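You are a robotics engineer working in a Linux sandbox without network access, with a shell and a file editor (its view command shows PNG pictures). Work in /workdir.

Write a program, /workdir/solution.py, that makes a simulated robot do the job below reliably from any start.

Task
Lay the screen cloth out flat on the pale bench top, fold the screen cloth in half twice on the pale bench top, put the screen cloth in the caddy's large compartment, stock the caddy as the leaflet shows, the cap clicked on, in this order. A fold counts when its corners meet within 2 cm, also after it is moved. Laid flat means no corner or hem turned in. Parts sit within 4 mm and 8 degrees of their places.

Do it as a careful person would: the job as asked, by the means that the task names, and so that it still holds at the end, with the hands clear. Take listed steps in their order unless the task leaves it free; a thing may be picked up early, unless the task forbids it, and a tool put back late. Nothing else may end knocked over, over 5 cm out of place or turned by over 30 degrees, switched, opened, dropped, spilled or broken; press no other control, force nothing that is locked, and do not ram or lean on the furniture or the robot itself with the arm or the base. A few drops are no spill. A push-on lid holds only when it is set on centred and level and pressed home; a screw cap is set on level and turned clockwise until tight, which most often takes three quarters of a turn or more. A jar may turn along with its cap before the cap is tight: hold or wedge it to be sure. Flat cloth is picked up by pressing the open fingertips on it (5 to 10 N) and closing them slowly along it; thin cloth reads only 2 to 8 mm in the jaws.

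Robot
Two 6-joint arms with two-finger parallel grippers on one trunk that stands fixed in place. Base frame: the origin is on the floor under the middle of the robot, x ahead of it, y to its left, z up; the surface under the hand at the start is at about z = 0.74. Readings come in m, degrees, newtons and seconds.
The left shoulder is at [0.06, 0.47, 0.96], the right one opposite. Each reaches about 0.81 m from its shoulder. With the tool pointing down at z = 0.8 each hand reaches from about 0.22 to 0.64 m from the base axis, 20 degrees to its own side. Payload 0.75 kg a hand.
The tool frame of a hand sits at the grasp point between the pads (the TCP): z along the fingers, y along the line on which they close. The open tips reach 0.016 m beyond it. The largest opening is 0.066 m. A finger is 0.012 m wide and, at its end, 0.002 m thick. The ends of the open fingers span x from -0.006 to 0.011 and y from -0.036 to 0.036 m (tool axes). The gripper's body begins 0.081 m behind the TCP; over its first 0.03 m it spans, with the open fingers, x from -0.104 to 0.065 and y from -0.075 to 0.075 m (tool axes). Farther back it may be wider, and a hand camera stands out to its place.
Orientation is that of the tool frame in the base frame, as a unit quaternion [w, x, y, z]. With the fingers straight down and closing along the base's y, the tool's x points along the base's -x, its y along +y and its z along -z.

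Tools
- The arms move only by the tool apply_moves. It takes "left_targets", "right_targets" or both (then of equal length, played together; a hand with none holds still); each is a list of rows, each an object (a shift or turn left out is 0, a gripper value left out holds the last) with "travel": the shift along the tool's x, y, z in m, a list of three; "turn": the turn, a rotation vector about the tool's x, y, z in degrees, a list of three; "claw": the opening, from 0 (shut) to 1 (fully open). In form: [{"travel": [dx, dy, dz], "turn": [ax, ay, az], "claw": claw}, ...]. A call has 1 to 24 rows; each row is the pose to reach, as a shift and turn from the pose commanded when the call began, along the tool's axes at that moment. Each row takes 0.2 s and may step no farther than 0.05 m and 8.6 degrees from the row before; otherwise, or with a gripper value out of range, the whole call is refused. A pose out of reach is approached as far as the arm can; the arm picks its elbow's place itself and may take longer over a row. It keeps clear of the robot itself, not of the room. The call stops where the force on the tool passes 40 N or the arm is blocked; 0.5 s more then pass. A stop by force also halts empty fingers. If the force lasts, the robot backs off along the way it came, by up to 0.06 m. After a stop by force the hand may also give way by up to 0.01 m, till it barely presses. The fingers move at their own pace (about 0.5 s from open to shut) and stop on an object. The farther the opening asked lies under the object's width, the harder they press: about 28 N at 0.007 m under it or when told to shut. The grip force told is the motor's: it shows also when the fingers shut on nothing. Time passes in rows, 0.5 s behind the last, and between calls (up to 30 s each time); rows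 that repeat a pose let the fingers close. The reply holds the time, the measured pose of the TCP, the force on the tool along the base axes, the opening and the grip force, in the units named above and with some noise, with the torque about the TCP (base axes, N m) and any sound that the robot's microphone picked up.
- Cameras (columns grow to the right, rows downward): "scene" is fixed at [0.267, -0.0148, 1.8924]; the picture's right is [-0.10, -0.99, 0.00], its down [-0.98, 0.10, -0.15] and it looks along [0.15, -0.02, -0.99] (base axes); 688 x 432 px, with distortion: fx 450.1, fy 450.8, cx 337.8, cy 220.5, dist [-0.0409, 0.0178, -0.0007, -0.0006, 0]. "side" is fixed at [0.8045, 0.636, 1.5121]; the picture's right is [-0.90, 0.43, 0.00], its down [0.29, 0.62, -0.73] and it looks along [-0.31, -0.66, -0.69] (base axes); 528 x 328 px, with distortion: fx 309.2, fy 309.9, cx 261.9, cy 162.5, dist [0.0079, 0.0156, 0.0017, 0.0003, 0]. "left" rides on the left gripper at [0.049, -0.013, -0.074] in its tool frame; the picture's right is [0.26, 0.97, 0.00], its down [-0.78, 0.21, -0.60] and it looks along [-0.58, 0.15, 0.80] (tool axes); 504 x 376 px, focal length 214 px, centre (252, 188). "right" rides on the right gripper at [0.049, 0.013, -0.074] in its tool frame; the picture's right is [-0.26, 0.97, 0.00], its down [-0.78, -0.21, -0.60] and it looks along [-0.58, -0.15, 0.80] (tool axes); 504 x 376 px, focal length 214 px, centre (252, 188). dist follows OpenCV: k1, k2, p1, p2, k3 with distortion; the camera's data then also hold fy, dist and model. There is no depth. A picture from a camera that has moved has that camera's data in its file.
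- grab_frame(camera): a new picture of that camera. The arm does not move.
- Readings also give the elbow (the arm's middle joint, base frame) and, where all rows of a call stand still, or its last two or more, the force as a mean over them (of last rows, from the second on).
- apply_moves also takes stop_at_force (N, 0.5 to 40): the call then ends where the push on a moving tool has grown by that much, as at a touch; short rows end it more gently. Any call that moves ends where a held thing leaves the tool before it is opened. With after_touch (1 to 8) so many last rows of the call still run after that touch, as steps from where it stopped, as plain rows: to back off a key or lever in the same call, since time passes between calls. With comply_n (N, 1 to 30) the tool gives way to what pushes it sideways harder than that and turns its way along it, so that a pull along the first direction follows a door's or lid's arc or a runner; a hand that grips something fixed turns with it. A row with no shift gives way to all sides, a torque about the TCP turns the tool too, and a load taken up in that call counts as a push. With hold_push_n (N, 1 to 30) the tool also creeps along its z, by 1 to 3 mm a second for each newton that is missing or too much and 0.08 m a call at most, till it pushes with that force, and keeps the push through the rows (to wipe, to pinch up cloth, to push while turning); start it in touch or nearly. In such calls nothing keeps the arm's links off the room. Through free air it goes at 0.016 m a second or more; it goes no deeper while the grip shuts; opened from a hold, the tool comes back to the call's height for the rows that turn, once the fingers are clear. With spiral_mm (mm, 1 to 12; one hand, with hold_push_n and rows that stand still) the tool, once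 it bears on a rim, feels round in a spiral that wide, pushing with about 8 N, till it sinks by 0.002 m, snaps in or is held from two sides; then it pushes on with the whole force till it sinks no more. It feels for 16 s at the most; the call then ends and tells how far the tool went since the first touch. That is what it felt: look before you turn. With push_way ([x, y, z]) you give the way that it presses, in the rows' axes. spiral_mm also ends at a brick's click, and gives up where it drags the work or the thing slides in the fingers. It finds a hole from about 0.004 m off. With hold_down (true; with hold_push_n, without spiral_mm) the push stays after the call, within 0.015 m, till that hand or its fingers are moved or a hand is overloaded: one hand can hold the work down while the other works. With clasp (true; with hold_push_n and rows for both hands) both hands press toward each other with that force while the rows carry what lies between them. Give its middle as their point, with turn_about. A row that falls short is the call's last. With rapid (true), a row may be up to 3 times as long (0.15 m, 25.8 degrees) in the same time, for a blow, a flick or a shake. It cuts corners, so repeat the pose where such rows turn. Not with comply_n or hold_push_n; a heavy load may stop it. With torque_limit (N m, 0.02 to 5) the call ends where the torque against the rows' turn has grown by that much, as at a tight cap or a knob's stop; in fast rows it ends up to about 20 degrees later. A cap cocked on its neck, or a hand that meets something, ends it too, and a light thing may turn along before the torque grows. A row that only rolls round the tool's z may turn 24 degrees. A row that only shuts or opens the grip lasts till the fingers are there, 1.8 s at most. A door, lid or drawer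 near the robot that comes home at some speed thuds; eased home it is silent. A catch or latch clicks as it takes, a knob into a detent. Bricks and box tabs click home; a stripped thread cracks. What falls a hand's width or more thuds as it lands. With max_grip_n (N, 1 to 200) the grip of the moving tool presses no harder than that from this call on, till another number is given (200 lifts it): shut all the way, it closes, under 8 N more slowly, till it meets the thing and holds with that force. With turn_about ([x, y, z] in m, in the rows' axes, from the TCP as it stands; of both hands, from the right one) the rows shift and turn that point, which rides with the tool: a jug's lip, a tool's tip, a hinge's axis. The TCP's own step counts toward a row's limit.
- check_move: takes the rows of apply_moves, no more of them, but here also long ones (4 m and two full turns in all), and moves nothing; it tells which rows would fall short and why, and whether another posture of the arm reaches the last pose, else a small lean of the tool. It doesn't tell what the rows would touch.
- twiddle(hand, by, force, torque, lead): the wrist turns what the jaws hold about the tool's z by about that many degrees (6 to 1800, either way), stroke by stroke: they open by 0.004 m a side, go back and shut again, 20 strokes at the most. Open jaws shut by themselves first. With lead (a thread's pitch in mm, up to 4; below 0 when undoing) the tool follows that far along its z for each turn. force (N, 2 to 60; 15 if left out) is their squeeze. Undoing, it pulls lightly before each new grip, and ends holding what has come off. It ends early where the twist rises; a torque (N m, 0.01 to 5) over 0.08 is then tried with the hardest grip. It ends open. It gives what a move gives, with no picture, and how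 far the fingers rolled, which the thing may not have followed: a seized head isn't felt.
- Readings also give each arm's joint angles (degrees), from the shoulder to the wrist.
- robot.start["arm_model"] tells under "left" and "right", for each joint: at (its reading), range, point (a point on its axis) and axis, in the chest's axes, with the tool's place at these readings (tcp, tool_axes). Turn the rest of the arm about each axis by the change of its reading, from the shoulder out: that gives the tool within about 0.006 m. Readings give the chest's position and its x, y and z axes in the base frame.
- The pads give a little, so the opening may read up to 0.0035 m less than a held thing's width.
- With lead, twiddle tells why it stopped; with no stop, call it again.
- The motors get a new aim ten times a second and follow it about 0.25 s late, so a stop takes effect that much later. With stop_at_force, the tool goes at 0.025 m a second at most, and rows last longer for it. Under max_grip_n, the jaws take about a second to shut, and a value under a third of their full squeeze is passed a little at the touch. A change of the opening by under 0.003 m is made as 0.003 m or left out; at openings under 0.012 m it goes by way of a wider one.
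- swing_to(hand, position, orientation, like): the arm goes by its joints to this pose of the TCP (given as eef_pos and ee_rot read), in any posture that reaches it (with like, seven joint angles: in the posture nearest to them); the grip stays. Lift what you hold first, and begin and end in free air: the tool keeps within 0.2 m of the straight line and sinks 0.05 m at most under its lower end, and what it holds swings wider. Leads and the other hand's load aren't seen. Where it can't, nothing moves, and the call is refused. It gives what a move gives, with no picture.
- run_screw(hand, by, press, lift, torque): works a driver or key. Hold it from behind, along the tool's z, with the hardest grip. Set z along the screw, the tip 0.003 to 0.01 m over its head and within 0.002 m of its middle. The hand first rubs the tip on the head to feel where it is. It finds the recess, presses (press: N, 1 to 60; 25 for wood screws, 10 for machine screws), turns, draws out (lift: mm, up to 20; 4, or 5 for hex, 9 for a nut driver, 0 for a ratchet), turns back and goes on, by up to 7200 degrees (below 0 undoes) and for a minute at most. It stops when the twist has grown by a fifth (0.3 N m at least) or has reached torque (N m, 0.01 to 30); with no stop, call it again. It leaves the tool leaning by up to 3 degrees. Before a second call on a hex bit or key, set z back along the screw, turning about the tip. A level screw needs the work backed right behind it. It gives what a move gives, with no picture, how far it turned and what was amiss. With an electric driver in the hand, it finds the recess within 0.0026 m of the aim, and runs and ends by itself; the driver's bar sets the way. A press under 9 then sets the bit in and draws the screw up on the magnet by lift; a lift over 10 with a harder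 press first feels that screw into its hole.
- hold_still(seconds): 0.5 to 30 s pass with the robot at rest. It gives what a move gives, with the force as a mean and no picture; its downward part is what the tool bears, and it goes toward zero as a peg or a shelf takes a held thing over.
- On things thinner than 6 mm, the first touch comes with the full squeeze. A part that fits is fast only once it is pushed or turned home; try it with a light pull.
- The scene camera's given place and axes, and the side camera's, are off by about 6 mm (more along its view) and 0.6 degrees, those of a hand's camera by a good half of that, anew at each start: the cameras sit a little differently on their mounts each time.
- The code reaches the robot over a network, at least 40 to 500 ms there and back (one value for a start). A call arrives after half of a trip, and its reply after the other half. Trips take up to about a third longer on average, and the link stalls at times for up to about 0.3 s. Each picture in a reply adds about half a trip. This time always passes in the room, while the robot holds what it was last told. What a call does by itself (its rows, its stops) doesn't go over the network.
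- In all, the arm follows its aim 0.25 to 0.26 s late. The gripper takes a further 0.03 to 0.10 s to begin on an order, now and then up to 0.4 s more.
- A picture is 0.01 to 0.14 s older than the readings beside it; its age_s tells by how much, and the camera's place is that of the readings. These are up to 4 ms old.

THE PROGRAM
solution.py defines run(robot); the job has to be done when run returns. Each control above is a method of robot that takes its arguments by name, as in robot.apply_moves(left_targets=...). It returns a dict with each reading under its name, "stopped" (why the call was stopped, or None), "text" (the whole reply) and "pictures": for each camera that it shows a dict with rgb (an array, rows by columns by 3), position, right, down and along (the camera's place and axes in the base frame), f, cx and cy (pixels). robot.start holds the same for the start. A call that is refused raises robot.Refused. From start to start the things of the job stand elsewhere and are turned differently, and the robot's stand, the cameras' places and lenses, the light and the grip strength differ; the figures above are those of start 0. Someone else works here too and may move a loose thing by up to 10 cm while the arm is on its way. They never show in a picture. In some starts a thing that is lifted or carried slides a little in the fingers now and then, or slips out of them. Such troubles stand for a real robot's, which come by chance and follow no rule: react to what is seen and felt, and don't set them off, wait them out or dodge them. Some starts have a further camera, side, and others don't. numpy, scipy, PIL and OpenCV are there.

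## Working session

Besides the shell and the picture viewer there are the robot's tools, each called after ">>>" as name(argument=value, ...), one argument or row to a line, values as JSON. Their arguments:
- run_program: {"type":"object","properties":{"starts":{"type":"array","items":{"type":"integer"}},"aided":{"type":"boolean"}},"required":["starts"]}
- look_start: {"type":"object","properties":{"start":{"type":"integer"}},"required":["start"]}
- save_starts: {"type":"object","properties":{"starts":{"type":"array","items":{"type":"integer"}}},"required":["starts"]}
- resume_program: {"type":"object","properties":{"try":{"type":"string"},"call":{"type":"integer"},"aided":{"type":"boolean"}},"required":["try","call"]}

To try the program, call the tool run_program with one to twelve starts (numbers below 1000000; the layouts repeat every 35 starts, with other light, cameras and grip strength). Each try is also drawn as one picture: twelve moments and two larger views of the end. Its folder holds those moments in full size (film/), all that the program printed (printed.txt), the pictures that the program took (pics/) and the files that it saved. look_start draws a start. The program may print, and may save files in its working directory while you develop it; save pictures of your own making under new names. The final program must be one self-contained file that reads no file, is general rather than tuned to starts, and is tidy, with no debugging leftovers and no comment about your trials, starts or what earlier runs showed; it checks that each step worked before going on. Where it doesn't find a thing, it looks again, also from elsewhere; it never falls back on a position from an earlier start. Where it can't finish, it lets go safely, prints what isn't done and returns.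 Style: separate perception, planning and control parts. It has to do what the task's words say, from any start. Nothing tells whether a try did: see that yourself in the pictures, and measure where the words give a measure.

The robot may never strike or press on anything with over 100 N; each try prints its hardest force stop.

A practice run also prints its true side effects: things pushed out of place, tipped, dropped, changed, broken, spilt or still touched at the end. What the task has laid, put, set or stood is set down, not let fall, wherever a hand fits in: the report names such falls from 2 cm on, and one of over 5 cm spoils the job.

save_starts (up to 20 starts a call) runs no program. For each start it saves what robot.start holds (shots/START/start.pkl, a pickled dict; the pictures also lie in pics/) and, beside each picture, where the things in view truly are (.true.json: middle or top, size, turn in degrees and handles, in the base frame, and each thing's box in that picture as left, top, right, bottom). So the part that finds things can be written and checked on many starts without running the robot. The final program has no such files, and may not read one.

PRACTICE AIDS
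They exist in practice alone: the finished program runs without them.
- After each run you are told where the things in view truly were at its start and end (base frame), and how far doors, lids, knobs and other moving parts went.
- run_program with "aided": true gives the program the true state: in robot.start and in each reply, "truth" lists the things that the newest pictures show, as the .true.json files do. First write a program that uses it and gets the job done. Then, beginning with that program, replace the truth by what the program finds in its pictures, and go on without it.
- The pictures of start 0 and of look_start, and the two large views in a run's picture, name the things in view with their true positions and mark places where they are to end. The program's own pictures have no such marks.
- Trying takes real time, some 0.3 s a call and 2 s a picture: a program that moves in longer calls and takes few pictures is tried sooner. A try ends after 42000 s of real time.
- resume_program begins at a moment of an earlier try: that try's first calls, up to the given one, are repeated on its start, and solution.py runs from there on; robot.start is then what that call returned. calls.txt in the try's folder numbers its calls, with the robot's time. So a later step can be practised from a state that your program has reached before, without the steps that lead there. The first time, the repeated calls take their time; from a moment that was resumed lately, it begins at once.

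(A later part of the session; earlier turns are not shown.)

```bash
cd /workdir/runs; for r in 048_start10 049_start10 057_start20 058_start20; do echo "=== $r"; awk '/^def run\(robot\)/{n=NR} {a[NR]=$0} END{for(i=n;i<=NR;i++)print a[i]}' $r/solution.py | cut -c1-230 | head -32; cut -c1-200 $r/log.txt | grep -v 'area\|site' | head -24; done
```

```text
=== 048_start10
def run(robot):
    rig=begin(robot,'047_start10/half.pkl')
    try:
        bench=Bench(rig.look('scene',2)); O,u=fold_middle(bench.cloth,rig.extra['towards']); yaw=heading(u); s='right'
        rig.travel({'left':reaching(rig.errors['left'],np.array([0.60,0.03,0.83]),-95,15)})
        g=Pinch(O+0.022*u,yaw,0,0.05); come_down(rig,{s:g}); bear_down(rig,[s],4.0)
        rig.play({s:resting_rows(rig.arms[s].goal,13)},{s:np.linspace(0.05,0,11)[1:]}); lift_off(rig,[s],0.02); see(rig,'a')
        for k,d in enumerate((0.048,0.074)):
            rig.grip({s:0.035},rows=3); g=Pinch(O+d*u,yaw,0,0.035); rig.move(s,g.above(0.007),speed=0.06); see(rig,'o%d'%k,['right'])
            rig.play({s:resting_rows(rig.arms[s].goal,9)},{s:np.linspace(0.035,0,7)[1:]}); rig.move(s,g.above(0.02),speed=0.06); see(rig,'b%d'%k)
        checkpoint(rig,'mid')
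        for h in (0.06,0.16): rig.move(s,g.above(h),speed=0.08); see(rig,'h%d'%(100*h))
    except Exception: log(traceback.format_exc())
[387 t892] a corners [[466, 17, 742], [460, -264, 745], [458, -268, 745], [465, 15, 741]] gaps [281, 285, 2, 4, 279, 283] open 0.46 top 0.779 
[387 t892] a {'left': (0.0316, [600.4, 31.0, 828.9]), 'right': (0.0034, [360.8, -128.0, 760.7])}
[390 t897] o0 corners [[466, 17, 742], [460, -264, 744], [458, -268, 745], [465, 15, 741]] gaps [281, 285, 2, 5, 279, 283] open 0.46 top 0.773 
[390 t897] o0 {'left': (0.0316, [600.4, 31.0, 828.9]), 'right': (0.0343, [385.4, -126.9, 746.9])}
[394 t901] b0 corners [[459, 5, 742], [457, -258, 744], [455, -259, 744], [460, 4, 741]] gaps [263, 264, 2, 2, 262, 263] open 0.41 top 0.788 
[394 t901] b0 {'left': (0.0316, [600.4, 31.0, 828.9]), 'right': (0.0034, [386.9, -126.8, 760.6])}
[397 t905] o1 corners [[459, 5, 742], [457, -258, 744], [455, -260, 744], [460, 5, 741]] gaps [263, 265, 1, 3, 263, 265] open 0.42 top 0.782 
[397 t905] o1 {'left': (0.0316, [600.4, 31.0, 828.9]), 'right': (0.0354, [410.9, -126.9, 746.7])}
[401 t910] b1 corners [[462, -1, 742], [462, -249, 744], [460, -250, 744], [463, -1, 741]] gaps [248, 249, 1, 2, 248, 249] open 0.4 top 0.794 
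[401 t910] b1 {'left': (0.0316, [600.4, 31.0, 828.9]), 'right': (0.0034, [412.6, -125.9, 761.0])}
[402 t912] CHECKPOINT mid real 3026
[405 t914] h6 corners [[468, -23, 742], [468, -226, 744], [466, -227, 744], [469, -24, 741]] gaps [203, 204, 2, 2, 202, 203] open 0.33 top 0.832 
[405 t914] h6 {'left': (0.0316, [600.4, 31.0, 828.9]), 'right': (0.0034, [411.1, -127.7, 800.2])}
[408 t918] h16 corners [[463, -115, 771], [461, -141, 774], [465, -140, 771], [464, -124, 768]] gaps [26, 25, 10, 5, 18, 16] open 0.08 top 0.928 
[408 t918] h16 {'left': (0.0316, [600.4, 31.0, 828.9]), 'right': (0.0034, [411.6, -128.7, 898.6])}
=== 049_start10
def run(robot):
    rig=begin(robot,'047_start10/half.pkl')
    try:
        bench=Bench(rig.look('scene',2)); O,u=fold_middle(bench.cloth,rig.extra['towards']); s='right'; A=rig.arms[s]
        g=inch(rig,s,O,u); end=np.array([0.42,-0.18]); book_lay(rig,s,g,end,0,0.128,0,last=0.01); see(rig,'laid',['right'])
        release(rig,[s]); inspect(rig,'free',end+[0,0.04],0); look_at_cloth(rig,bench)
        g=Pinch(end,0,0,0.06); rig.travel({s:g.hovering(A.errors)},openings={s:0.06}); rig.move(s,g.above(0.02),g.above(0.005)); see(rig,'down',['right'])
        shut(rig,s,0.06,10); rig.move(s,g.above(0.02)); see(rig,'re',['right'])
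        c=bench.caddy.place(COMPARTMENT.middle); book_lay(rig,s,g,c+[0,-0.047],bench.caddy.yaw,0.128,30,floor=0.004,last=0.014,over=0.05); see(rig,'in',['right'])
        rig.grip({s:LET_GO},rows=2); rig.move(s,A.goal.shifted(-0.06*A.goal.axes[:,2])); inspect(rig,'end',c,0); look_at_cloth(rig,bench)
    except Exception: log(traceback.format_exc())
    log('real',time.time()-T0)
[388 t894] inch 0.0031
[392 t902] inch 0.0031
[394 t904] hang corners [[457, -20, 774], [464, -47, 780], [464, -47, 776], [463, -33, 774]] gaps [29, 28, 14, 4, 15, 14] open 0.08 top 0.93 
[394 t904] hang {'left': (0.0316, [68.3, 232.3, 1025.0]), 'right': (0.0031, [417.3, -13.7, 903.7])}
[396 t908] laid corners [[471, -53, 747], [481, -75, 745], [477, -60, 741], [474, -56, 741]] gaps [24, 11, 7, 16, 21, 5] open 0.23 top 0.782 
[396 t908] laid {'left': (0.0316, [68.3, 232.4, 1025.0]), 'right': (0.0031, [417.9, -177.6, 751.7])}
[400 t913] free corners [[471, -53, 746], [481, -75, 745], [477, -60, 741], [474, -56, 741]] gaps [24, 10, 7, 16, 21, 5] open 0.26 top 0.761 
[400 t913] free {'left': (0.0316, [68.3, 232.4, 1025.0]), 'right': (0.066, [460.2, -141.1, 826.2])}
[404 t920] f0 corners [[471, -53, 746], [481, -75, 745], [477, -60, 741], [474, -56, 741]] gaps [24, 10, 7, 16, 21, 5] open 0.26 top 0.761 
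[407 t931] down corners [[471, -53, 747], [481, -75, 745], [477, -60, 741], [474, -56, 741]] gaps [24, 11, 7, 16, 21, 5] open 0.26 top 0.761 
[407 t931] down {'left': (0.0316, [68.3, 232.5, 1024.9]), 'right': (0.0598, [418.7, -182.0, 744.5])}
[410 t936] re corners [[475, -64, 747], [483, -78, 745], [478, -66, 742], [478, -66, 743]] gaps [16, 6, 5, 13, 13, 1] open 0.22 top 0.789 
[410 t936] re {'left': (0.0316, [68.3, 232.5, 1024.9]), 'right': (0.0034, [419.7, -182.6, 762.1])}
[412 t939] hang corners [[508, -296, 802], [508, -333, 798], [505, -318, 798], [510, -307, 801]] gaps [37, 23, 11, 15, 26, 12] open 0.1 top 0.946 
[412 t939] hang {'left': (0.0316, [68.3, 232.5, 1024.9]), 'right': (0.0034, [459.9, -319.7, 923.5])}
[414 t942] in corners [[519, -364, 753], [515, -366, 745], [518, -364, 746], [517, -365, 748]] gaps [9, 7, 5, 4, 4, 2] open 0.24 top 0.778 
[414 t942] in {'left': (0.0316, [68.3, 232.5, 1024.9]), 'right': (0.0034, [460.7, -487.9, 758.0])}
[418 t948] end corners [[519, -361, 754], [516, -366, 745], [519, -363, 746], [517, -362, 748]] gaps [11, 8, 6, 4, 5, 3] open 0.25 top 0.765 
[418 t948] end {'left': (0.0316, [68.3, 232.5, 1024.9]), 'right': (0.066, [500.6, -438.9, 825.0])}
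[422 t955] f1 corners [[519, -361, 754], [516, -366, 745], [519, -363, 746], [517, -362, 748]] gaps [11, 8, 6, 4, 5, 3] open 0.25 top 0.765 
[422 t955] real 392.4511194229126
=== 057_start20
def run(robot):
    import glob
    rig=begin(robot,glob.glob('/workdir/runs/055_start%d/st2_*.pkl'%START)[0][14:])
    try:
        log(RUN,START,V); bench=Bench(rig.look('scene',2)); bench.fold_faces=rig.extra['faces']; second(rig,bench)
    except Exception: log(traceback.format_exc())
    log('real',time.time()-T0)


def setup(rig,bench):
    closed,inw=bench.cloth.side_facing(bench.fold_faces); REF[0]=heading(inw)-90
    C=tc(); r=np.argsort(C[:,:2]@direction(REF[0])); R=sorted(r[2:],key=lambda i:C[i,2]); L=sorted(r[:2],key=lambda i:C[i,2]); ORDER[0]=[R[1],R[0],L[0],L[1]]; log('order',ORDER[0])
    return closed,inw
def flipped(rig,bench):
    steps,grip,paths,way=needed(plan_second_fold(rig.errors,bench)); setup(rig,bench)
    steps=[replace(s,yaw=s.yaw+180) for s in steps]; P=lambda t:shot(rig.look('right'),t)
    pinch(rig,{'right':replace(steps[0],opening=0.05)},4.0,0.02); trace(rig,'g0'); P('g0')
    for k,g in enumerate(steps[1:]):
        rig.grip({'right':g.opening}); rig.move('right',g.above(0.016),speed=0.06)
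        if k>1: P('over'); trace(rig,'over')
        close_slowly(rig,{'right':g}); P('shut'); trace(rig,'shut')
        if k<3: rig.move('right',g.above(0.036),g.above(0.02),speed=0.08)
    for h in (0.04,0.08): rig.move('right',g.above(h),speed=0.08); P('up'); trace(rig,'up')
def edge_pinch(rig,side,corner,out,along,inside,outside,roll,tag,fixed=1.0,force=5):
    op=inside+outside; place=corner+0.014*along+(outside-inside)/2*out; rad=heading(place-SHOULDER[side][:2]); yaw=rad+wrap(heading(along)-rad)
    g=Pinch(place,yaw,level_tilt(side,at_height(place,BENCH_Z),yaw),op).dipping(heading(out),roll); log(tag,g,g.possible(rig.errors[side],[]))
    come_down(rig,{side:g},(0.014,0.009,0.005,0.003)); bear_down(rig,[side],force); shot(rig.look(side),tag)
    p0=rig.arms[side].goal
    for a,b in ((0,0.4),(0.4,1)):
        sh=np.linspace(a,b,7)[1:]
        rig.play({side:[p0.shifted(np.r_[-out*fixed*op/2*s,0]) for s in sh]+[p0.shifted(np.r_[-out*fixed*op/2*b,0.0002])]},{side:op*(1-sh)}); shot(rig.look(side),tag); clog(tag+' w %.4f'%rig.arms[side].width)
    lift_off(rig,[side],0.04); shot(rig.look(side),tag); clog(tag+' up w %.4f'%rig.arms[side].width)
[210 t417] 57 20 {'n': 5, 'z': 0.016, 'H': 0.024, 'rest': 0.024, 'op': 0.035, 'o0': 0.05, 'zl': 0.012, 'last': 0.021, 'lays': [45], 'carry': False, 'H0': 0.02}
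[212 t417] F2 plan [340.5, -59.5] -28 [36, 0] [[363.9, -73.8], [460.1, -103.2]] -107 [0.0, 0.0]
[212 t417] order [np.int64(0), np.int64(3), np.int64(2), np.int64(1)]
[217 t431] pinched {'right': ([354.6, -67.1], 152, 0, 0.007, [1.4, 0.1, 0.6], 7, 0)}
[219 t434] hold [0.0032]
[220 t434] TR g0 u [-141 -140  140  132] v [106 104 115 110] z [7 5 1 3] tipz 22 max 281 top 38 gath o 11 i 7 w [0.0317, 0.0032]
[226 t440] TR shut u [-137 -136  137  129] v [76 74 83 78] z [7 5 1 3] tipz 16 max 275 top 34 gath o 14 i 10 w [0.0317, 0.0042]
[232 t447] TR shut u [-130 -128  126  118] v [52 50 58 53] z [6 4 1 3] tipz 17 max 256 top 44 gath o 23 i 20 w [0.0317, 0.0032]
[237 t452] TR over u [-126 -125  124  116] v [30 28 32 27] z [6 4 1 3] tipz 17 max 250 top 46 gath o 26 i 23 w [0.0317, 0.0352]
[240 t455] TR shut u [-122 -121  120  116] v [32 30 33 28] z [6 4 1 3] tipz 17 max 242 top 46 gath o 28 i 26 w [0.0317, 0.0035]
[245 t460] TR over u [-116 -114  119  115] v [7 5 6 1] z [6 4 1 3] tipz 16 max 234 top 45 gath o 32 i 30 w [0.0317, 0.0346]
[248 t463] TR shut u [-117 -116  117  113] v [7 5 7 1] z [6 4 1 3] tipz 17 max 234 top 47 gath o 32 i 31 w [0.0317, 0.0042]
[251 t464] TR up u [-111 -109  111  106] v [12 10 13  8] z [6 4 1 3] tipz 40 max 222 top 66 gath o 38 i 37 w [0.0317, 0.0042]
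[254 t466] TR up u [-83 -81  84  80] v [25 23 26 20] z [3 1 1 3] tipz 80 max 167 top 105 gath o 66 i 65 w [0.0317, 0.0042]
[254 t466] real 123.61841201782227
=== 058_start20
def run(robot):
    import glob
    rig=begin(robot,glob.glob('/workdir/runs/055_start%d/st2_*.pkl'%START)[0][14:])
    try:
        log(RUN,START,V); bench=Bench(rig.look('scene',2)); bench.fold_faces=rig.extra['faces']; second(rig,bench)
    except Exception: log(traceback.format_exc())
    log('real',time.time()-T0)


def setup(rig,bench):
    closed,inw=bench.cloth.side_facing(bench.fold_faces); REF[0]=heading(inw)-90
    C=tc(); r=np.argsort(C[:,:2]@direction(REF[0])); R=sorted(r[2:],key=lambda i:C[i,2]); L=sorted(r[:2],key=lambda i:C[i,2]); ORDER[0]=[R[1],R[0],L[0],L[1]]; log('order',ORDER[0])
    return closed,inw
def flipped(rig,bench):
    steps,grip,paths,way=needed(plan_second_fold(rig.errors,bench)); setup(rig,bench)
    steps=[replace(s,yaw=s.yaw+180) for s in steps]; P=lambda t:shot(rig.look('right'),t)
    pinch(rig,{'right':replace(steps[0],opening=0.05)},4.0,0.02); trace(rig,'g0'); P('g0')
    for k,g in enumerate(steps[1:]):
        rig.grip({'right':g.opening}); rig.move('right',g.above(0.016),speed=0.06)
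        if k>1: P('over'); trace(rig,'over')
        close_slowly(rig,{'right':g}); P('shut'); trace(rig,'shut')
        if k<3: rig.move('right',g.above(0.036),g.above(0.02),speed=0.08)
    for h in (0.04,0.08): rig.move('right',g.above(h),speed=0.08); P('up'); trace(rig,'up')
def edge_pinch(rig,side,corner,out,along,inside,outside,roll,tag,fixed=1.0,force=5):
    op=inside+outside; place=corner+0.014*along+(outside-inside)/2*out; rad=heading(place-SHOULDER[side][:2]); yaw=rad+wrap(heading(along)-rad)
    g=Pinch(place,yaw,level_tilt(side,at_height(place,BENCH_Z),yaw),op).dipping(heading(out),roll); log(tag,g,g.possible(rig.errors[side],[]))
    come_down(rig,{side:g},(0.014,0.009,0.005,0.003)); bear_down(rig,[side],force); shot(rig.look(side),tag)
    p0=rig.arms[side].goal
    for a,b in ((0,0.4),(0.4,1)):
        sh=np.linspace(a,b,7)[1:]
        rig.play({side:[p0.shifted(np.r_[-out*fixed*op/2*s,0]) for s in sh]+[p0.shifted(np.r_[-out*fixed*op/2*b,0.0002])]},{side:op*(1-sh)}); shot(rig.look(side),tag); clog(tag+' w %.4f'%rig.arms[side].width)
    lift_off(rig,[side],0.04); shot(rig.look(side),tag); clog(tag+' up w %.4f'%rig.arms[side].width)
[210 t417] 58 20 {'n': 3, 'z': 0.012, 'H': 0.045, 'rest': 0.025, 'op': 0.035, 'o0': 0.05, 'zl': 0.012, 'last': 0.021, 'lays': [45], 'carry': False, 'H0': 0.02}
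[212 t417] order [np.int64(0), np.int64(3), np.int64(2), np.int64(1)]
[212 t417] before corners [[401, -260, 746], [531, 0, 743], [539, 5, 741], [398, -256, 744]] gaps [291, 299, 5, 10, 288, 297] open 0.52 top 0.753 
[212 t417] eR Pinch(place=array([ 0.3987, -0.2375]), yaw=152.81970582833992, tilt=0.0, opening=0.060000000000000005, cost=0.0, floor=0.74, roll=np.float64(4.0)) True
[219 t430] eR w 0.0355 corners [[409, -250, 749], [531, -1, 743], [539, 4, 741], [406, -248, 746]] gaps [277, 285, 5, 10, 277, 285] open 0.51 top 0.752 
[221 t432] eR w 0.0022 corners [[420, -216, 767], [531, -1, 743], [539, 4, 741], [421, -217, 756]] gaps [243, 251, 11, 10, 243, 251] open 0.48 top 0.768 
[224 t434] eR up w 0.0022 corners [[420, -215, 810], [531, -1, 743], [539, 4, 741], [420, -216, 798]] gaps [250, 259, 12, 10, 248, 257] open 0.47 top 0.81 
[228 t443] eR free corners [[414, -247, 753], [531, -1, 743], [539, 4, 741], [418, -241, 749]] gaps [273, 281, 8, 10, 265, 273] open 0.5 top 0.755 
[230 t448] eL Pinch(place=array([0.5213, 0.0033]), yaw=-207.1802941716601, tilt=-18.0, opening=0.037, cost=0.0, floor=0.74, roll=np.float64(-6.0)) True
[238 t462] eL w 0.0221 corners [[414, -247, 753], [535, 0, 742], [537, 1, 741], [418, -241, 749]] gaps [275, 277, 8, 2, 268, 270] open 0.51 top 0.755 
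[240 t464] eL w 0.0019 corners [[413, -248, 752], [527, -13, 746], [527, -13, 741], [417, -242, 749]] gaps [261, 261, 8, 5, 254, 254] open 0.5 top 0.762 
[243 t466] eL up w 0.0019 corners [[413, -248, 752], [518, -16, 790], [539, -3, 744], [417, -242, 749]] gaps [257, 276, 8, 52, 251, 268] open 0.5 top 0.805 
[247 t470] eL free corners [[413, -248, 752], [532, 3, 743], [541, -1, 741], [417, -242, 749]] gaps [278, 278, 8, 10, 271, 271] open 0.51 top 0.755 
[252 t478] f0 corners [[413, -248, 752], [532, 3, 743], [541, -1, 741], [417, -242, 749]] gaps [278, 278, 8, 10, 271, 271] open 0.51 top 0.755 
[252 t478] real 112.12760210037231
```

```bash
cd /workdir/runs; for r in 017 018 019 020 021 022 023; do r=${r}_start0; echo "=== $r"; awk '/^def run\(robot\)/{n=NR} {a[NR]=$0} END{for(i=n+2;i<=NR;i++)print a[i]}' $r/solution.py | cut -c1-200 | head -16; grep corners $r/log.txt | cut -c1-150 | head -8; done
```

```text
=== 017_start0
    C=corners(rig)[:,:2]; a,b=(C[1]+C[2])/2,(C[0]+C[3])/2; u=unit(b-a)
    spots=[Spot(a+0.014*u,heading(u),20,0.04),Spot(b-0.014*u,heading(u),20,0.04)]
    for grips in pinch_pairs(rig.errors,spots,S):
        k,tw=bar_between(grips); d=k[4]
        up=[(*k[:2],0.775,k[3],d),(*k[:2],0.88,k[3],d),(0.50,-0.13,0.91,-90,d)]
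        down=[up[-1],(0.50,-0.13,0.89,-90,d),(0.42,-0.13,0.80,-90,d),(0.37,-0.13,0.765,-90,d),(0.34,-0.13,0.752,-90,d)]
        p1,p2=bar_paths(rig.errors,filled_in(up),tw),bar_paths(rig.errors,filled_in(down),tw)
        if paths_clear(p1,S) and paths_clear(p2,S): break
    else: print('no plan'); return
    print({s:(g.yaw,g.cost) for s,g in grips.items()})
    if not do_pinch(rig,grips): return
    report(rig,'pinched'); rig.play(p1); report(rig,'hang'); snap(rig,'hang',['side'])
    rig.play(p2); say(rig,'laid','left'); report(rig,'laid'); snap(rig,'laid',SIDES)
    rig.grip({s:0.04 for s in SIDES},rows=1); home(rig); o=zoom(rig,'half'); report(rig,'half'); checkpoint(rig,'half')
    (cx,cy),(w,h),ang=cv2.minAreaRect((o.points*1000).astype(np.float32)); m=np.array([cx,cy])/1000; ridge=ang if w<h else ang+90; print(m,w,h,ridge)
    g=pinches(rig.errors['right'],Spot(m,ridge,0,0.04),S)[0]; print(g.yaw)
=== 018_start0
    test_pinch(rig,'right',(0.448,-0.125),0,0.04,0.012,tag='mid_hard')
    test_pinch(rig,'right',(0.445,-0.247),0,0.035,0.004,tag='rc')
    test_pinch(rig,'right',(0.342,-0.125),0,0.04,0.004,tag='foldmid')
    home(rig,['right'])
    test_pinch(rig,'left',(0.448,-0.003),0,0.035,0.004,push=8,rows=14,tag='lc_push')
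    home(rig,['left']); zoom(rig,'end',False)
=== 019_start0
    wall_pinch(rig,'right',(0.40,-0.272),90,tilt=6,tag='w1')
    home(rig,['right'])
    wall_pinch(rig,'left',(0.40,0.022),-90,inside=0.04,opening=0.05,tilt=15,share=0.5,tag='w2')
    home(rig,['left']); zoom(rig,'end',False)
=== 020_start0
    w=Wall('right',(0.398,-0.272),90); w.take(rig); x,y=w.inner
    w.go(rig,[(x,y,0.74,0,10),(x,y,0.77,0,10),(x,y+0.08,0.93,0,0),(x,y+0.06,1.03,0,0),(x,-0.27,1.03,0,0)]); rig.take(rig.robot.hold_still(seconds=0.5)); report(rig,'hang'); snap(rig,'hang',['side'])
    w.go(rig,[(x,-0.27,1.03,0,0),(x,-0.25,0.99,0,0),(x,-0.17,0.91,0,0),(x,-0.07,0.835,0,0)]); report(rig,'laid'); snap(rig,'laid',['side']); top(rig,'laid',lo=(0.2,-0.4),hi=(0.65,0.1),cell=0.001)
    checkpoint(rig,'laid')
    C=corners(rig); e=(C[1]+C[2])/2; tx,ty=e[0]-0.066,e[1]+w.inside
    w.go(rig,[(x,-0.07,0.835,0,0),(x,ty+0.11,0.845,0,0),(tx,ty+0.05,0.81,0,0),(tx,ty+0.01,0.77,0,0),(tx,ty,0.75,0,0)]); report(rig,'over'); snap(rig,'over',['side','right'])
    ws=np.linspace(0,0.05,9)[1:]
    rig.play({'right':[w.pose((tx,ty),0.743,0,0,0)]*2+[w.pose((tx,ty),0.743,v,0,0) for v in ws]},{'right':np.r_[0,0,ws]}); report(rig,'open')
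    home(rig,['right']); zoom(rig,'quarter'); report(rig,'quarter'); checkpoint(rig,'quarter')
=== 021_start0
    C=corners(rig)[:,:2]; a,b=(C[1]+C[2])/2,(C[0]+C[3])/2; u=unit(b-a)
    spots=[Spot(a+0.014*u,heading(u),20,0.04),Spot(b-0.014*u,heading(u),20,0.04)]
    for grips in pinch_pairs(rig.errors,spots,S):
        k,tw=bar_between(grips); d=k[4]
        up=[(*k[:2],0.775,k[3],d),(*k[:2],0.90,k[3],d),(0.43,-0.14,0.915,0,d)]
        down=[up[-1],(0.43,-0.14,0.89,0,d),(0.43,-0.07,0.80,0,d),(0.43,-0.025,0.765,0,d),(0.43,0.0,0.752,0,d)]
        p1,p2=bar_paths(rig.errors,filled_in(up),tw),bar_paths(rig.errors,filled_in(down),tw)
        if paths_clear(p1,S) and paths_clear(p2,S): break
    else: print('no plan'); return
    print({s:(g.yaw,g.cost) for s,g in grips.items()})
    if not do_pinch(rig,grips): return
    rig.play(p1); report(rig,'hang')
    rig.play(p2); report(rig,'laid')
    rig.grip({s:0.03 for s in SIDES},rows=1); home(rig); o=zoom(rig,'half',False); report(rig,'half'); checkpoint(rig,'half')
    (cx,cy),(w,h),ang=cv2.minAreaRect((o.points*1000).astype(np.float32)); m=np.array([cx,cy])/1000; ridge=wrap((ang if w<h else ang+90)+90,180)-90; print(m,w,h,ridge)
    u=direction(ridge); half=min(w,h)/2000
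=== 022_start0
    carry(rig,'left','swab tube',np.array([0.56,0.36])); checkpoint(rig,'flat')
    C=corners(rig)[:,:2]; a,b=(C[1]+C[2])/2,(C[0]+C[3])/2; u=unit(b-a)
    spots=[Spot(a+0.014*u,heading(u),0,0.04),Spot(b-0.014*u,heading(u),0,0.04)]
    for grips in pinch_pairs(rig.errors,spots,S):
        k,tw=bar_between(grips); d=k[4]
        up=[(*k[:2],0.775,k[3],d),(*k[:2],0.90,k[3],d),(0.42,-0.19,0.895,-10,d)]
        down=[up[-1],(0.425,-0.18,0.88,-10,d),(0.43,-0.12,0.862,0,d),(0.43,-0.025,0.765,0,d),(0.43,-0.005,0.75,0,d)]
        p1,p2=bar_paths(rig.errors,filled_in(up),tw),bar_paths(rig.errors,filled_in(down),tw)
        if paths_clear(p1,S) and paths_clear(p2,S): break
    else: print('no plan'); return
    print({s:(g.yaw,g.cost) for s,g in grips.items()},time.time()-T0)
    if not do_pinch(rig,grips): return
    rig.play(p1); report(rig,'hang')
    rig.play(p2); report(rig,'laid'); checkpoint(rig,'halflaid')
    rig.grip({s:0.03 for s in SIDES},rows=1); home(rig); o=zoom(rig,'half',False); report(rig,'half'); checkpoint(rig,'half')
    zfold(rig,o,S)
=== 023_start0
    hfold(rig,see_cloth(rig.look('scene')))grep: 017_start0/log.txt: No such file or directory
grep: 018_start0/log.txt: No such file or directory
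grep: 019_start0/log.txt: No such file or directory
grep: 020_start0/log.txt: No such file or directory
grep: 021_start0/log.txt: No such file or directory
grep: 022_start0/log.txt: No such file or directory
grep: 023_start0/log.txt: No such file or directory
```

```bash
cd /workdir/runs; for r in 018 019 020 022 023 024 025; do r=${r}_start0; echo "=== $r"; cut -c1-170 $r/printed.txt | head -11; done; sed -n '/^def hfold/,/^def run/p' 023_start0/solution.py | cut -c1-220; sed -n '/^def wall_pinch/,/^def run/p' 019_start0/solution.py | cut -c1-220
```

```text
=== 018_start0
mid_hard right (0.448, -0.125) ridge 0 op 0.04 press 0.012 None | w 0.0022 0.0019 F [-2.6 -2.9 11.5] z 0.7410 moved [[11, 10], [5, -3], [22, -20], [20, 24]] zs [3.0, 1.0,
rc right (0.445, -0.247) ridge 0 op 0.035 press 0.004 None | w 0.0029 0.0019 F [-1.8 -1.5  7. ] z 0.7403 moved [[0, -7], [1, -3], [0, 0], [-5, -12]] zs [2.0, 1.0, 2.0, 55
foldmid right (0.342, -0.125) ridge 0 op 0.04 press 0.004 None | w 0.0067 0.0019 F [1.1 0.4 7.5] z 0.7403 moved [[-11, -4], [-13, 0], [-14, -2], [-16, 0]] zs [4.0, 1.0, 1
lc_push left (0.448, -0.003) ridge 0 op 0.035 press 0.004 8 | w 0.0 0.0 F [ 3.  -5.3  9.7] z 0.7431 moved [[0, 0], [-2, -6], [4, 6], [0, 0]] zs [4.0, 1.0, 1.0, 5.0]
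area 0.038867409386572405 {'name': 'screen cloth', 'centre': [0.396, -0.128, 0.745], 'corners': [[0.321, -0.259, 0.743], [0.45, -0.274, 0.744], [0.458, 0.016, 0.741], [0.
=== 019_start0
down t 349.6 real 5 tip [ 0.3998 -0.2507  0.7411] err [-0.1632 -0.897   1.597 ] w 0.0659 F [-1.  -0.8  9.2]   [[0.457, -0.272, 0.742], [0.463, 0.022, 0.741], [0.471, 0.02
w1 right | w 0.0026 0.0026 F [-2.  -3.6  7.4] z 0.7397 moved [[-22, 13], [0, 0], [0, -1], [-20, 12]] zs [53.0, 1.0, 5.0, 54.0]
down t 379.4 real 53 tip [0.4005 0.006  0.7464] err [ 0.4571 -0.1967  3.8944] w 0.0502 F [-4.   5.9 10.5]   [[0.445, -0.268, 0.741], [0.463, 0.022, 0.741], [0.471, 0.02, 
w2 left | w 0.0026 0.0022 F [0.7 0.4 7.6] z 0.7464 moved [[0, 0], [-1, -22], [-1, -17], [0, 0]] zs [1.0, 33.0, 41.0, 1.0]
area 0.03934599369814862 {'name': 'screen cloth', 'centre': [0.397, -0.123, 0.745], 'corners': [[0.328, 0.022, 0.753], [0.34, -0.27, 0.75], [0.452, -0.268, 0.741], [0.458
=== 020_start0
shut t 353.5 real 12 tip [ 0.4027 -0.232   0.7399] err [ 4.6863 -1.997   3.8667] w 0.007 F [-1.6 -2.8  7.9]   [[0.451, -0.26, 0.742], [0.463, 0.022, 0.741], [0.471, 0.021
hang corners [[0.452, -0.247, 1.016], [0.453, -0.275, 0.741], [0.466, -0.271, 0.748], [0.407, -0.217, 1.019]] gaps [276.0, 269.0, 54.0, 15.0, 288.0, 283.0]
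laid corners [[0.445, -0.05, 0.817], [0.453, -0.274, 0.741], [0.466, -0.27, 0.741], [0.393, -0.032, 0.81]] gaps [237.0, 234.0, 55.0, 14.0, 259.0, 258.0]
CHECKPOINT laid call 176 t 365.5
over corners [[0.45, -0.239, 0.758], [0.454, -0.274, 0.741], [0.466, -0.276, 0.743], [0.396, -0.206, 0.79]] gaps [39.0, 43.0, 71.0, 12.0, 102.0, 110.0]
open corners [[0.443, -0.253, 0.762], [0.455, -0.275, 0.741], [0.464, -0.28, 0.748], [0.401, -0.205, 0.782]] gaps [33.0, 37.0, 67.0, 12.0, 97.0, 104.0]
area 0.018262793695981827 {'name': 'screen cloth', 'centre': [0.388, -0.217, 0.749], 'corners': [[0.321, -0.146, 0.763], [0.335, -0.266, 0.749], [0.457, -0.291, 0.746], [
quarter corners [[0.446, -0.251, 0.759], [0.455, -0.275, 0.741], [0.464, -0.279, 0.748], [0.376, -0.222, 0.771]] gaps [31.0, 35.0, 77.0, 12.0, 100.0, 107.0]
CHECKPOINT quarter call 186 t 382.9
=== 022_start0
grip t 320.3 real 6 tip [0.3463 0.1101 0.7769] err [ 0.4573  1.3643 -1.5832] w 0.025 F [ 0.23 -0.28  1.74]   [[0.264, -0.264, 0.741], [0.258, 0.02, 0.747], [0.552, 0.016,
lifted t 322.8 real 8 tip [0.3459 0.1098 0.9131] err [ 0.0501  1.0351 -1.3945] w 0.025 F [ 0.3 -0.2 -3.4]   [[0.264, -0.264, 0.741], [0.258, 0.02, 0.747], [0.552, 0.016, 
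{'name': 'swab tube', 'centre': [0.348, 0.107, 0.926], 'size': [0.027, 0.027, 0.09], 'yaw': -46.0, 'tilt': 0, 'foot_top_z': [0.881, 0.971]}
set t 329.3 real 14 tip [0.5568 0.363  0.7748] err [0.2222 2.2328 0.3336] w 0.025 F [-1.2  0.6  5.5]   [[0.264, -0.264, 0.741], [0.258, 0.02, 0.747], [0.552, 0.016, 0.742
{'name': 'swab tube', 'centre': [0.56, 0.362, 0.785], 'size': [0.027, 0.027, 0.09], 'yaw': -6.0, 'tilt': 0, 'foot_top_z': [0.74, 0.83]}
CHECKPOINT flat call 159 t 334.5
{'left': (np.float64(-90.89362253443885), np.float64(0.08719618792174395)), 'right': (np.float64(-90.89362253443883), np.float64(0.3780121522594948))} 17.982781410217285
shut t 351.7 real 38 tip [0.4073 0.001  0.7417] err [ 2.5598 -2.9804  5.6941] w 0.0022 F [-1.6  3.   6. ]   [[0.266, -0.263, 0.741], [0.277, 0.026, 0.748], [0.537, 0.017,
shut t 351.7 real 38 tip [ 0.4003 -0.2562  0.7393] err [-0.381   0.2804  3.3072] w 0.0051 F [-1.5 -1.1 12.9]   [[0.266, -0.263, 0.741], [0.277, 0.026, 0.748], [0.537, 0.0
WIDTH {'left': 0.0022, 'right': 0.0019}
hang corners [[0.554, -0.209, 0.764], [0.269, -0.184, 0.765], [0.273, -0.158, 0.76], [0.56, -0.196, 0.763]] gaps [286.0, 286.0, 14.0, 27.0, 291.0, 290.0]
=== 023_start0
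apart 0.04860126357212377 0.024493025732832626 [3.13328373174204, 15.733106291914616, 21.49807466807708]
shut t 392.6 real 97 tip [ 0.4296 -0.0855  0.7447] err [ 2.7618 -2.3627  4.7386] w 0.0019 F [-4.4  4.9  3.7]   [[0.554, -0.136, 0.741], [0.313, -0.15, 0.744], [0.285, -0.
exposed corners [[0.533, -0.133, 0.741], [0.342, -0.138, 0.745], [0.286, -0.131, 0.746], [0.576, -0.113, 0.746]] gaps [191.0, 247.0, 48.0, 56.0, 235.0, 291.0]
shut t 401.9 real 120 tip [ 0.4311 -0.1116  0.7439] err [3.7124 3.5257 5.9288] w 0.0006 F [-3.  -2.1  6.9]   [[0.53, -0.133, 0.742], [0.356, -0.141, 0.744], [0.301, -0.14
back corners [[0.538, -0.133, 0.741], [0.349, -0.144, 0.745], [0.3, -0.14, 0.746], [0.572, -0.116, 0.745]] gaps [189.0, 238.0, 38.0, 49.0, 225.0, 273.0]
shut t 412.3 real 153 tip [ 0.4289 -0.0105  0.7445] err [ 3.3834 -3.0834  6.4991] w 0.0022 F [-3.9  4.1  6.5]   [[0.539, -0.132, 0.741], [0.347, -0.142, 0.744], [0.299, -
both corners [[0.539, -0.132, 0.741], [0.347, -0.142, 0.744], [0.299, -0.136, 0.745], [0.573, -0.114, 0.745]] gaps [192.0, 240.0, 39.0, 48.0, 228.0, 275.0]
reach {'left': 6.2, 'right': 24.0} apart 0.087
hang corners [[0.523, -0.051, 0.741], [0.5, -0.063, 0.744], [0.438, 0.005, 0.742], [0.541, -0.054, 0.741]] gaps [26.0, 102.0, 18.0, 92.0, 42.0, 119.0]
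CHECKPOINT qhang call 190 t 417.0
reach {'left': 12.4, 'right': 11.7} apart 0.087
=== 024_start0
frame [ 0.4267 -0.0603] 0.29843185424804686 0.1456377258300781 1.3140032291412354
wall pair [(-89, 30), (-89, -15)]
NOTE call 178 apply_moves stopped in row 7 (right hand): the force on the tool passed its limit at 42 N (the readings are from after the stop); the commanded pose is now 
shut t 390.7 real 13 tip [ 0.2976 -0.0175  0.7423] err [0. 0. 0.] w 0.0486 F [-0.2  0.3  2.1] stopped in row 7 (right hand): the force on the tool passed its limit at 42 
shut t 390.7 real 13 tip [ 0.3    -0.0994  0.7412] err [0. 0. 0.] w 0.0522 F [1.4 3.5 3.4] stopped in row 7 (right hand): the force on the tool passed its limit at 42 N (
up corners [[0.572, -0.121, 0.742], [0.282, -0.134, 0.747], [0.283, -0.129, 0.742], [0.576, -0.114, 0.741]] gaps [290.0, 289.0, 8.0, 7.0, 295.0, 293.0]
hang corners [[0.572, -0.121, 0.742], [0.282, -0.134, 0.747], [0.283, -0.129, 0.742], [0.576, -0.114, 0.741]] gaps [290.0, 289.0, 8.0, 7.0, 295.0, 293.0]
laid corners [[0.572, -0.121, 0.742], [0.282, -0.134, 0.747], [0.283, -0.129, 0.742], [0.576, -0.114, 0.741]] gaps [290.0, 289.0, 8.0, 7.0, 295.0, 293.0]
CHECKPOINT qlaid call 187 t 404.3
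over corners [[0.572, -0.121, 0.742], [0.282, -0.134, 0.747], [0.283, -0.129, 0.742], [0.576, -0.114, 0.741]] gaps [290.0, 289.0, 8.0, 7.0, 295.0, 293.0]
CHECKPOINT qover call 191 t 409.5
=== 025_start0
frame [ 0.4267 -0.0603] 0.29843185424804686 0.1456377258300781 1.3140032291412354
wall pair [(-89, 40), (-89, -15)]
NOTE call 178 apply_moves stopped in row 7 (left hand): the force on the tool passed its limit at 40 N (the readings are from after the stop); the commanded pose is now t
shut t 390.7 real 14 tip [ 0.2981 -0.0163  0.7428] err [0. 0. 0.] w 0.0486 F [-0.1  0.6  3.1] stopped in row 7 (left hand): the force on the tool passed its limit at 40 N
shut t 390.7 real 14 tip [ 0.2979 -0.1002  0.741 ] err [0. 0. 0.] w 0.0477 F [ 1.1  3.1 -0.2] stopped in row 7 (left hand): the force on the tool passed its limit at 40 N
up corners [[0.571, -0.121, 0.742], [0.282, -0.135, 0.748], [0.282, -0.13, 0.743], [0.576, -0.114, 0.741]] gaps [289.0, 289.0, 9.0, 7.0, 295.0, 294.0]
hang corners [[0.571, -0.121, 0.742], [0.282, -0.135, 0.748], [0.282, -0.13, 0.743], [0.576, -0.114, 0.741]] gaps [289.0, 289.0, 9.0, 7.0, 295.0, 294.0]
laid corners [[0.571, -0.121, 0.742], [0.282, -0.135, 0.748], [0.282, -0.13, 0.743], [0.576, -0.114, 0.741]] gaps [289.0, 289.0, 9.0, 7.0, 295.0, 294.0]
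CHECKPOINT qlaid call 186 t 403.7
over corners [[0.571, -0.121, 0.742], [0.282, -0.135, 0.748], [0.282, -0.13, 0.743], [0.576, -0.114, 0.741]] gaps [289.0, 289.0, 9.0, 7.0, 295.0, 294.0]
CHECKPOINT qover call 190 t 408.3
def hfold(rig,o,tag='q',lean=30):
    m,L,Wd,a=frame(o); u=direction(a-90); O,M=m-u*Wd/2,m+u*Wd/2; h=a-90
    la,ra=hand_axes(h+180,-lean),hand_axes(h,-lean); u3=at_height(u,0)
    pt=P(M-0.05*u,0.74,la); pm=P(M-0.018*u,0.74,ra); po=P(O+0.02*u,0.74,la)
    back=pt.shifted(-0.03*u3+0.035*UP); ret=pt.shifted(-0.012*u3+0.012*UP)
    print('apart',arms_apart({'left':back,'right':pm}),arms_apart({'left':ret,'right':pm}),[reach_left(rig.errors[s],p) for s,p in (('left',pt),('left',po),('right',pm))])
    rig.travel({'left':pt.shifted(0.1*UP),'right':pm.shifted(0.1*UP+0.05*u3)},openings={'left':0.03,'right':0.035})
    rig.move('left',pt.shifted(0.02*UP)); shut(rig,'left',pt,0.03,0.0)
    rig.move('left',back,speed=0.08); report(rig,'exposed')
    rig.move('right',pm.shifted(0.02*UP)); snap(rig,'exposed',['right']); shut(rig,'right',pm,0.035)
    rig.move('left',ret,speed=0.08); rig.grip({'left':0.035},rows=1); report(rig,'back')
    rig.move('left',ret.shifted(0.04*UP-0.02*u3),po.shifted(0.035*UP),speed=0.1); snap(rig,'back',['left']); shut(rig,'left',po,0.035,h=0.035); report(rig,'both')
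    poses={s:rig.arms[s].goal for s in SIDES}; m=(poses['left'].tip+poses['right'].tip)/2; d=length(poses['left'].tip-poses['right'].tip); x,y=m[:2]
    rig.play(bar_fixed(rig,filled_in([(x,y,0.74,h,d),(x,y,0.88,h,d),(0.52,y,0.90,h,d)]),poses)); report(rig,'hang'); snap(rig,'hang',['side'])
    checkpoint(rig,tag+'hang')
    rig.play(bar_fixed(rig,filled_in([(0.52,y,0.90,h,d),(0.51,y,0.882,h,d),(0.45,y,0.864,h,d),(0.35,y,0.768,h,d),(0.325,y,0.755,h,d)]),poses)); report(rig,'laid'); snap(rig,'laid',SIDES)
    checkpoint(rig,tag+'laid')
    rig.grip({s:0.012 for s in SIDES},rows=1); report(rig,'open')
    rig.glide({s:rig.arms[s].goal.shifted(at_height(MIRROR[s]*0.04*u,0.02)) for s in SIDES},0.08)
    home(rig); zoom(rig,tag); report(rig,tag); checkpoint(rig,tag)


def run(robot):
def wall_pinch(rig,side,hem,inward,inside=0.055,opening=0.066,tilt=5,share=1.0,press=0.004,rows=10,lift=0.05,tag='w',back=True):
    """hem: point on hem; inward: heading. share=1: inner finger stays put"""
    n=direction(inward); hem=np.array(hem); r=radial(side,hem)
    yaw=r+wrap(inward+90-r,180)
    def pose(w,z):
        inner=hem+n*(inside-(1-share)*(opening-w)/2); outer=inner-n*w*np.cos(np.radians(tilt))
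        p=Pose.with_tip(at_height((inner+outer)/2,z+w/2*np.sin(np.radians(tilt))),leaning(side,hem,yaw,LEAN[side]))
        return leanx(p,tilt,inward)
    c0=corners(rig)
    rig.travel({side:pose(opening,0.80)},openings={side:opening})
    rig.move(side,pose(opening,0.752),pose(opening,0.74-press),speed=0.1); say(rig,'down',side); snap(rig,tag+'0',[side])
    ws=np.linspace(opening,0,rows+1)[1:]
    rig.play({side:[pose(w,0.74-press) for w in ws[:rows//2]]},{side:ws[:rows//2]}); snap(rig,tag+'1',[side])
    rig.play({side:[pose(w,0.74-press) for w in ws[rows//2:]]+[pose(0,0.74-press+0.0002*(k%2)) for k in range(3)]},{side:ws[rows//2:]})
    a=rig.arms[side]; w0=a.width; F=a.force; z=a.pose.tip[2]; c1=corners(rig)
    rig.move(side,pose(0,0.74+lift),speed=0.1); rig.take(rig.robot.hold_still(seconds=0.5))
    print(tag,side,'| w',w0,a.width,'F',F,'z %.4f'%z,'moved',np.round(1000*(c1-c0)[:,:2]).astype(int).tolist(),'zs',np.round(1000*corners(rig)[:,2]-740).tolist())
    snap(rig,tag+'2',[side])
    if back:
        rig.move(side,pose(0,0.742),speed=0.1)
        rig.play({side:[pose(w,0.738) for w in ws[::-1]]},{side:ws[::-1]})
        rig.move(side,pose(opening,0.80),speed=0.15)
LEAN={'left':0,'right':0}


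def run(robot):
```

```bash
cd /workdir/dev; cat a23.py; cat ../src/30_plan_base.py; grep -n "def hand_axes" -A8 ../src/10_geometry.py; grep -n "def hand_balls" -B14 -A16 ../src/10_geometry.py; grep -n "RANGE\|LIMIT" ../src/10_geometry.py | head
```

```text
from fake import *
import lib,time,glob,pickle,re,sys
lib.log=lambda *a:None; lib.mm=lambda a:np.round(1000*np.asarray(a,float)).astype(int).tolist()
def loadc(f):
    d=pickle.load(open(f,'rb')); b=fake_bench(0,0); b.corner=d['corner']; b.tray=replace(TRAY,middle=d['tray'][0],yaw=d['tray'][1]); b.caddy=replace(CADDY,middle=d['caddy'][0],yaw=d['caddy'][1])
    b.loose={BRUSH:resting(BRUSH,b.tray.middle,BENCH_Z+LINING)}; b.cloth=Outline(d['outline'])
    v=d['view']; V=View.__new__(View); V.rgb=v['rgb']; V.pose=Pose(v['place'],v['axes']); V.focal=v['focal']; V.centre=v['centre']; V.distortion=v['dist']; V.cache={}; V.hidden=v['hidden']; V.joints=None
    return b,V,d
def files(run): return sorted(glob.glob('/workdir/runs/%s_start*/c*.pkl'%run),key=lambda f:(int(re.search(r'start(\d+)',f)[1]),int(re.search(r'/c(\d+)',f)[1])))
if __name__=='__main__':
  for f in files('041')[::2]:
    b,V,d=loadc(f); t=time.time(); g=plan_deep_hold(ERR,b,d['held'].reshape(-1,2),0); H=whole_hems(b.cloth,d['held'].reshape(-1,2))
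    if b.cloth.share<0.68 and not g: continue
    out='%s:%s %.2f hems %s'%(re.search(r'start(\d+)',f)[1],f.split('_')[-1][:-4],b.cloth.share,[round(float(c),1) for c,_ in H[:4]])
    if g:
        paths,key=raising_bar(ERR,b,g); start,tw=bar_between(g); ways=TOWARDS if (b.cloth.middle-start[:2])@direction(start[3]+90)>0 else AWAY
        key[4]=0.265; P=plan_bar_lay(ERR,b,key,tw,0.22,ways,sheet_shape(0.265,0.22,0.115),[(0,0.067),(0,0.058),(-0.035,0.008),(-0.035,0.002)])
        out+=' %s %s'%('near' if ways is TOWARDS else 'far',P and (P[1],[(lib.mm(P[0][s][-1].tip[:2]),round(float(P[0][s][-1].axes[2,1]),2)) for s in SIDES]))
    t1=time.time()-t; t=time.time(); F=b.cloth.frame()
    if b.cloth.share>0.68: out+=' pulls %s'%[bool(plan_pull(ERR,b,c)) for c in (F[::2],F[1::2])]
    print(out,'%.1f %.1f'%(t1,time.time()-t))
  b,V,d=loadc(glob.glob('/workdir/runs/041_start1/c*_f2.pkl')[0]); c=d['truth']['swab tube']['centre']; p=V.project(np.array([c[0],c[1],0.83])).round().astype(int)
  T=tints(V)[p[1]-7:p[1]+8:2,p[0]-7:p[0]+8:2]; np.set_printoptions(precision=2,suppress=True,linewidth=200); print(V.rgb[p[1],p[0]]); print(T[3:5,2:6].reshape(-1,3).T); print(TUBE)


# ======================================================================================
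# Planning: reach, room and ways through free air
# ======================================================================================

JOINT_LIMITS = np.array([[-165, 165], [-98, 67.5], [20, 170], [-120, 120], [12, 120], [-168, 168]])
SAFE_Z = BENCH_Z + 0.16           # empty fingertips at this height pass over all that stands near


def reach_left(errors, pose):
    """How many degrees the tightest joint has to spare at a pose; negative out of reach."""
    joints = errors.motor_angles(pose)
    return float(min((joints - JOINT_LIMITS[:, 0]).min(), (JOINT_LIMITS[:, 1] - joints).min()))


def ball_box(low, high, radius):
    """Balls (x, y, z, radius) that fill a box."""
    ticks = [np.linspace(a + radius, b - radius, int(np.ceil((b - a) / radius / 1.3))) for a, b in zip(low, high)]
    return np.array([[*centre, radius * 1.1] for centre in itertools.product(*ticks)])


HAND_BALLS = np.vstack([ball_box([-0.042, -0.075, -0.125], [0.042, 0.075, -0.081], 0.02),
                        ball_box([-0.04, -0.04, -0.2], [0.04, 0.04, -0.125], 0.035),
                        ball_box([-0.116, -0.026, -0.145], [-0.04, 0.026, -0.085], 0.025),
                        ball_box([0.03, -0.03, -0.11], [0.068, 0.03, -0.066], 0.018), [[0, 0, -HAND, 0.042]]])


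def hand_balls(pose, opening):
    """The hand as balls (x, y, z, radius) in the base frame. The fingers taper towards their tips."""
    rise = np.array([0.002, 0.008, 0.015, 0.024, 0.035, 0.048, 0.063, 0.08])
    radius = 0.002 + 0.19 * rise
    fingers = [np.c_[TIP[0] + edge * 0.004 + 0 * rise, sign * (opening / 2 + radius), TIP[2] - rise, radius]
               for sign in (-1, 1) for edge in (-1, 1)]
    balls = np.vstack([*fingers, HAND_BALLS])
    return np.c_[pose.point(balls[:, :3]), balls[:, 3]]


def arm_balls(side, pose, opening=FULL_OPENING):
    joints, wrist = inverse(side, pose), pose.place - HAND * pose.axes[:, 2]
    elbow = SHOULDER[side] + rot_z(MIRROR[side] * joints[0]) @ rot_y(joints[1]) @ UPPER_ARM
    return np.vstack([hand_balls(pose, opening), np.c_[np.linspace(wrist, elbow, 7), np.full(7, 0.042)]])


def arms_apart(poses):
    left, right = (arm_balls(side, poses[side]) for side in SIDES)
    return float((cdist(left[:, :3], right[:, :3]) - left[:, 3:] - right[:, 3]).min())


def clearance(balls, solids):
    """The least distance between the balls and the solids, as far as it is under 0.03."""
    low, high = (balls[:, :3] - balls[:, 3:]).min(0), (balls[:, :3] + balls[:, 3:]).max(0)
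    middle, extent = (low + high)[:2] / 2, length(high[:2] - low[:2]) / 2
    near = [solid for solid in solids if solid.top > low[2] - 0.03
            and np.hypot(*(solid.middle[:2] - middle)) < extent + np.hypot(*solid.half) + solid.radius + 0.03]
    return min([float((solid.distance(balls[:, :3]) - balls[:, 3]).min()) for solid in near], default=0.03)


def polar_pose(side, azimuth, reach, z, lean=0.0, twist=0.0):
    """A pose at an azimuth (towards the robot's middle) and a reach from the shoulder."""
    yaw = MIRROR[side] * azimuth
    return Pose(at_height(SHOULDER[side][:2] + reach * direction(yaw), z),
                hand_axes(yaw, lean) @ rot_z(-MIRROR[side] * twist))


def stowed(side):
    """Over the robot's own base, where the hand hides nothing of the bench."""
    return polar_pose(side, 88, 0.24, 1.04)


def paths_apart(paths):
    """The least distance between the arms as they follow their paths row by row."""
    count = max(len(path) for path in paths.values())
    return min(arms_apart({side: path[min(row, len(path) - 1)] for side, path in paths.items()}) for row in range(count))


def transit(starts, goals, speed):
    """Paths that take the hands to their goals, one waiting for the other where they would meet."""
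    paths = {side: around(side, starts[side], goals[side], speed) if side in goals else [starts[side]] for side in SIDES}
    options = [paths] + [{**paths, side: [starts[side]] * wait + paths[side]} for wait in (4, 8, 16, 32) for side in goals]
    for option in options:
        if paths_apart(option) > 0.015:
            return {side: option[side] for side in goals}
    return None
71:def hand_axes(yaw, lean=0.0):
72-    """Tool axes with the fingers down, leaning towards the heading yaw, and closing across it."""
73-    return rot_z(yaw) @ rot_y(-lean) @ FINGERS_DOWN
74-
75-
76-@dataclass
77-class Pose:
78-    place: np.ndarray
79-    axes: np.ndarray
```

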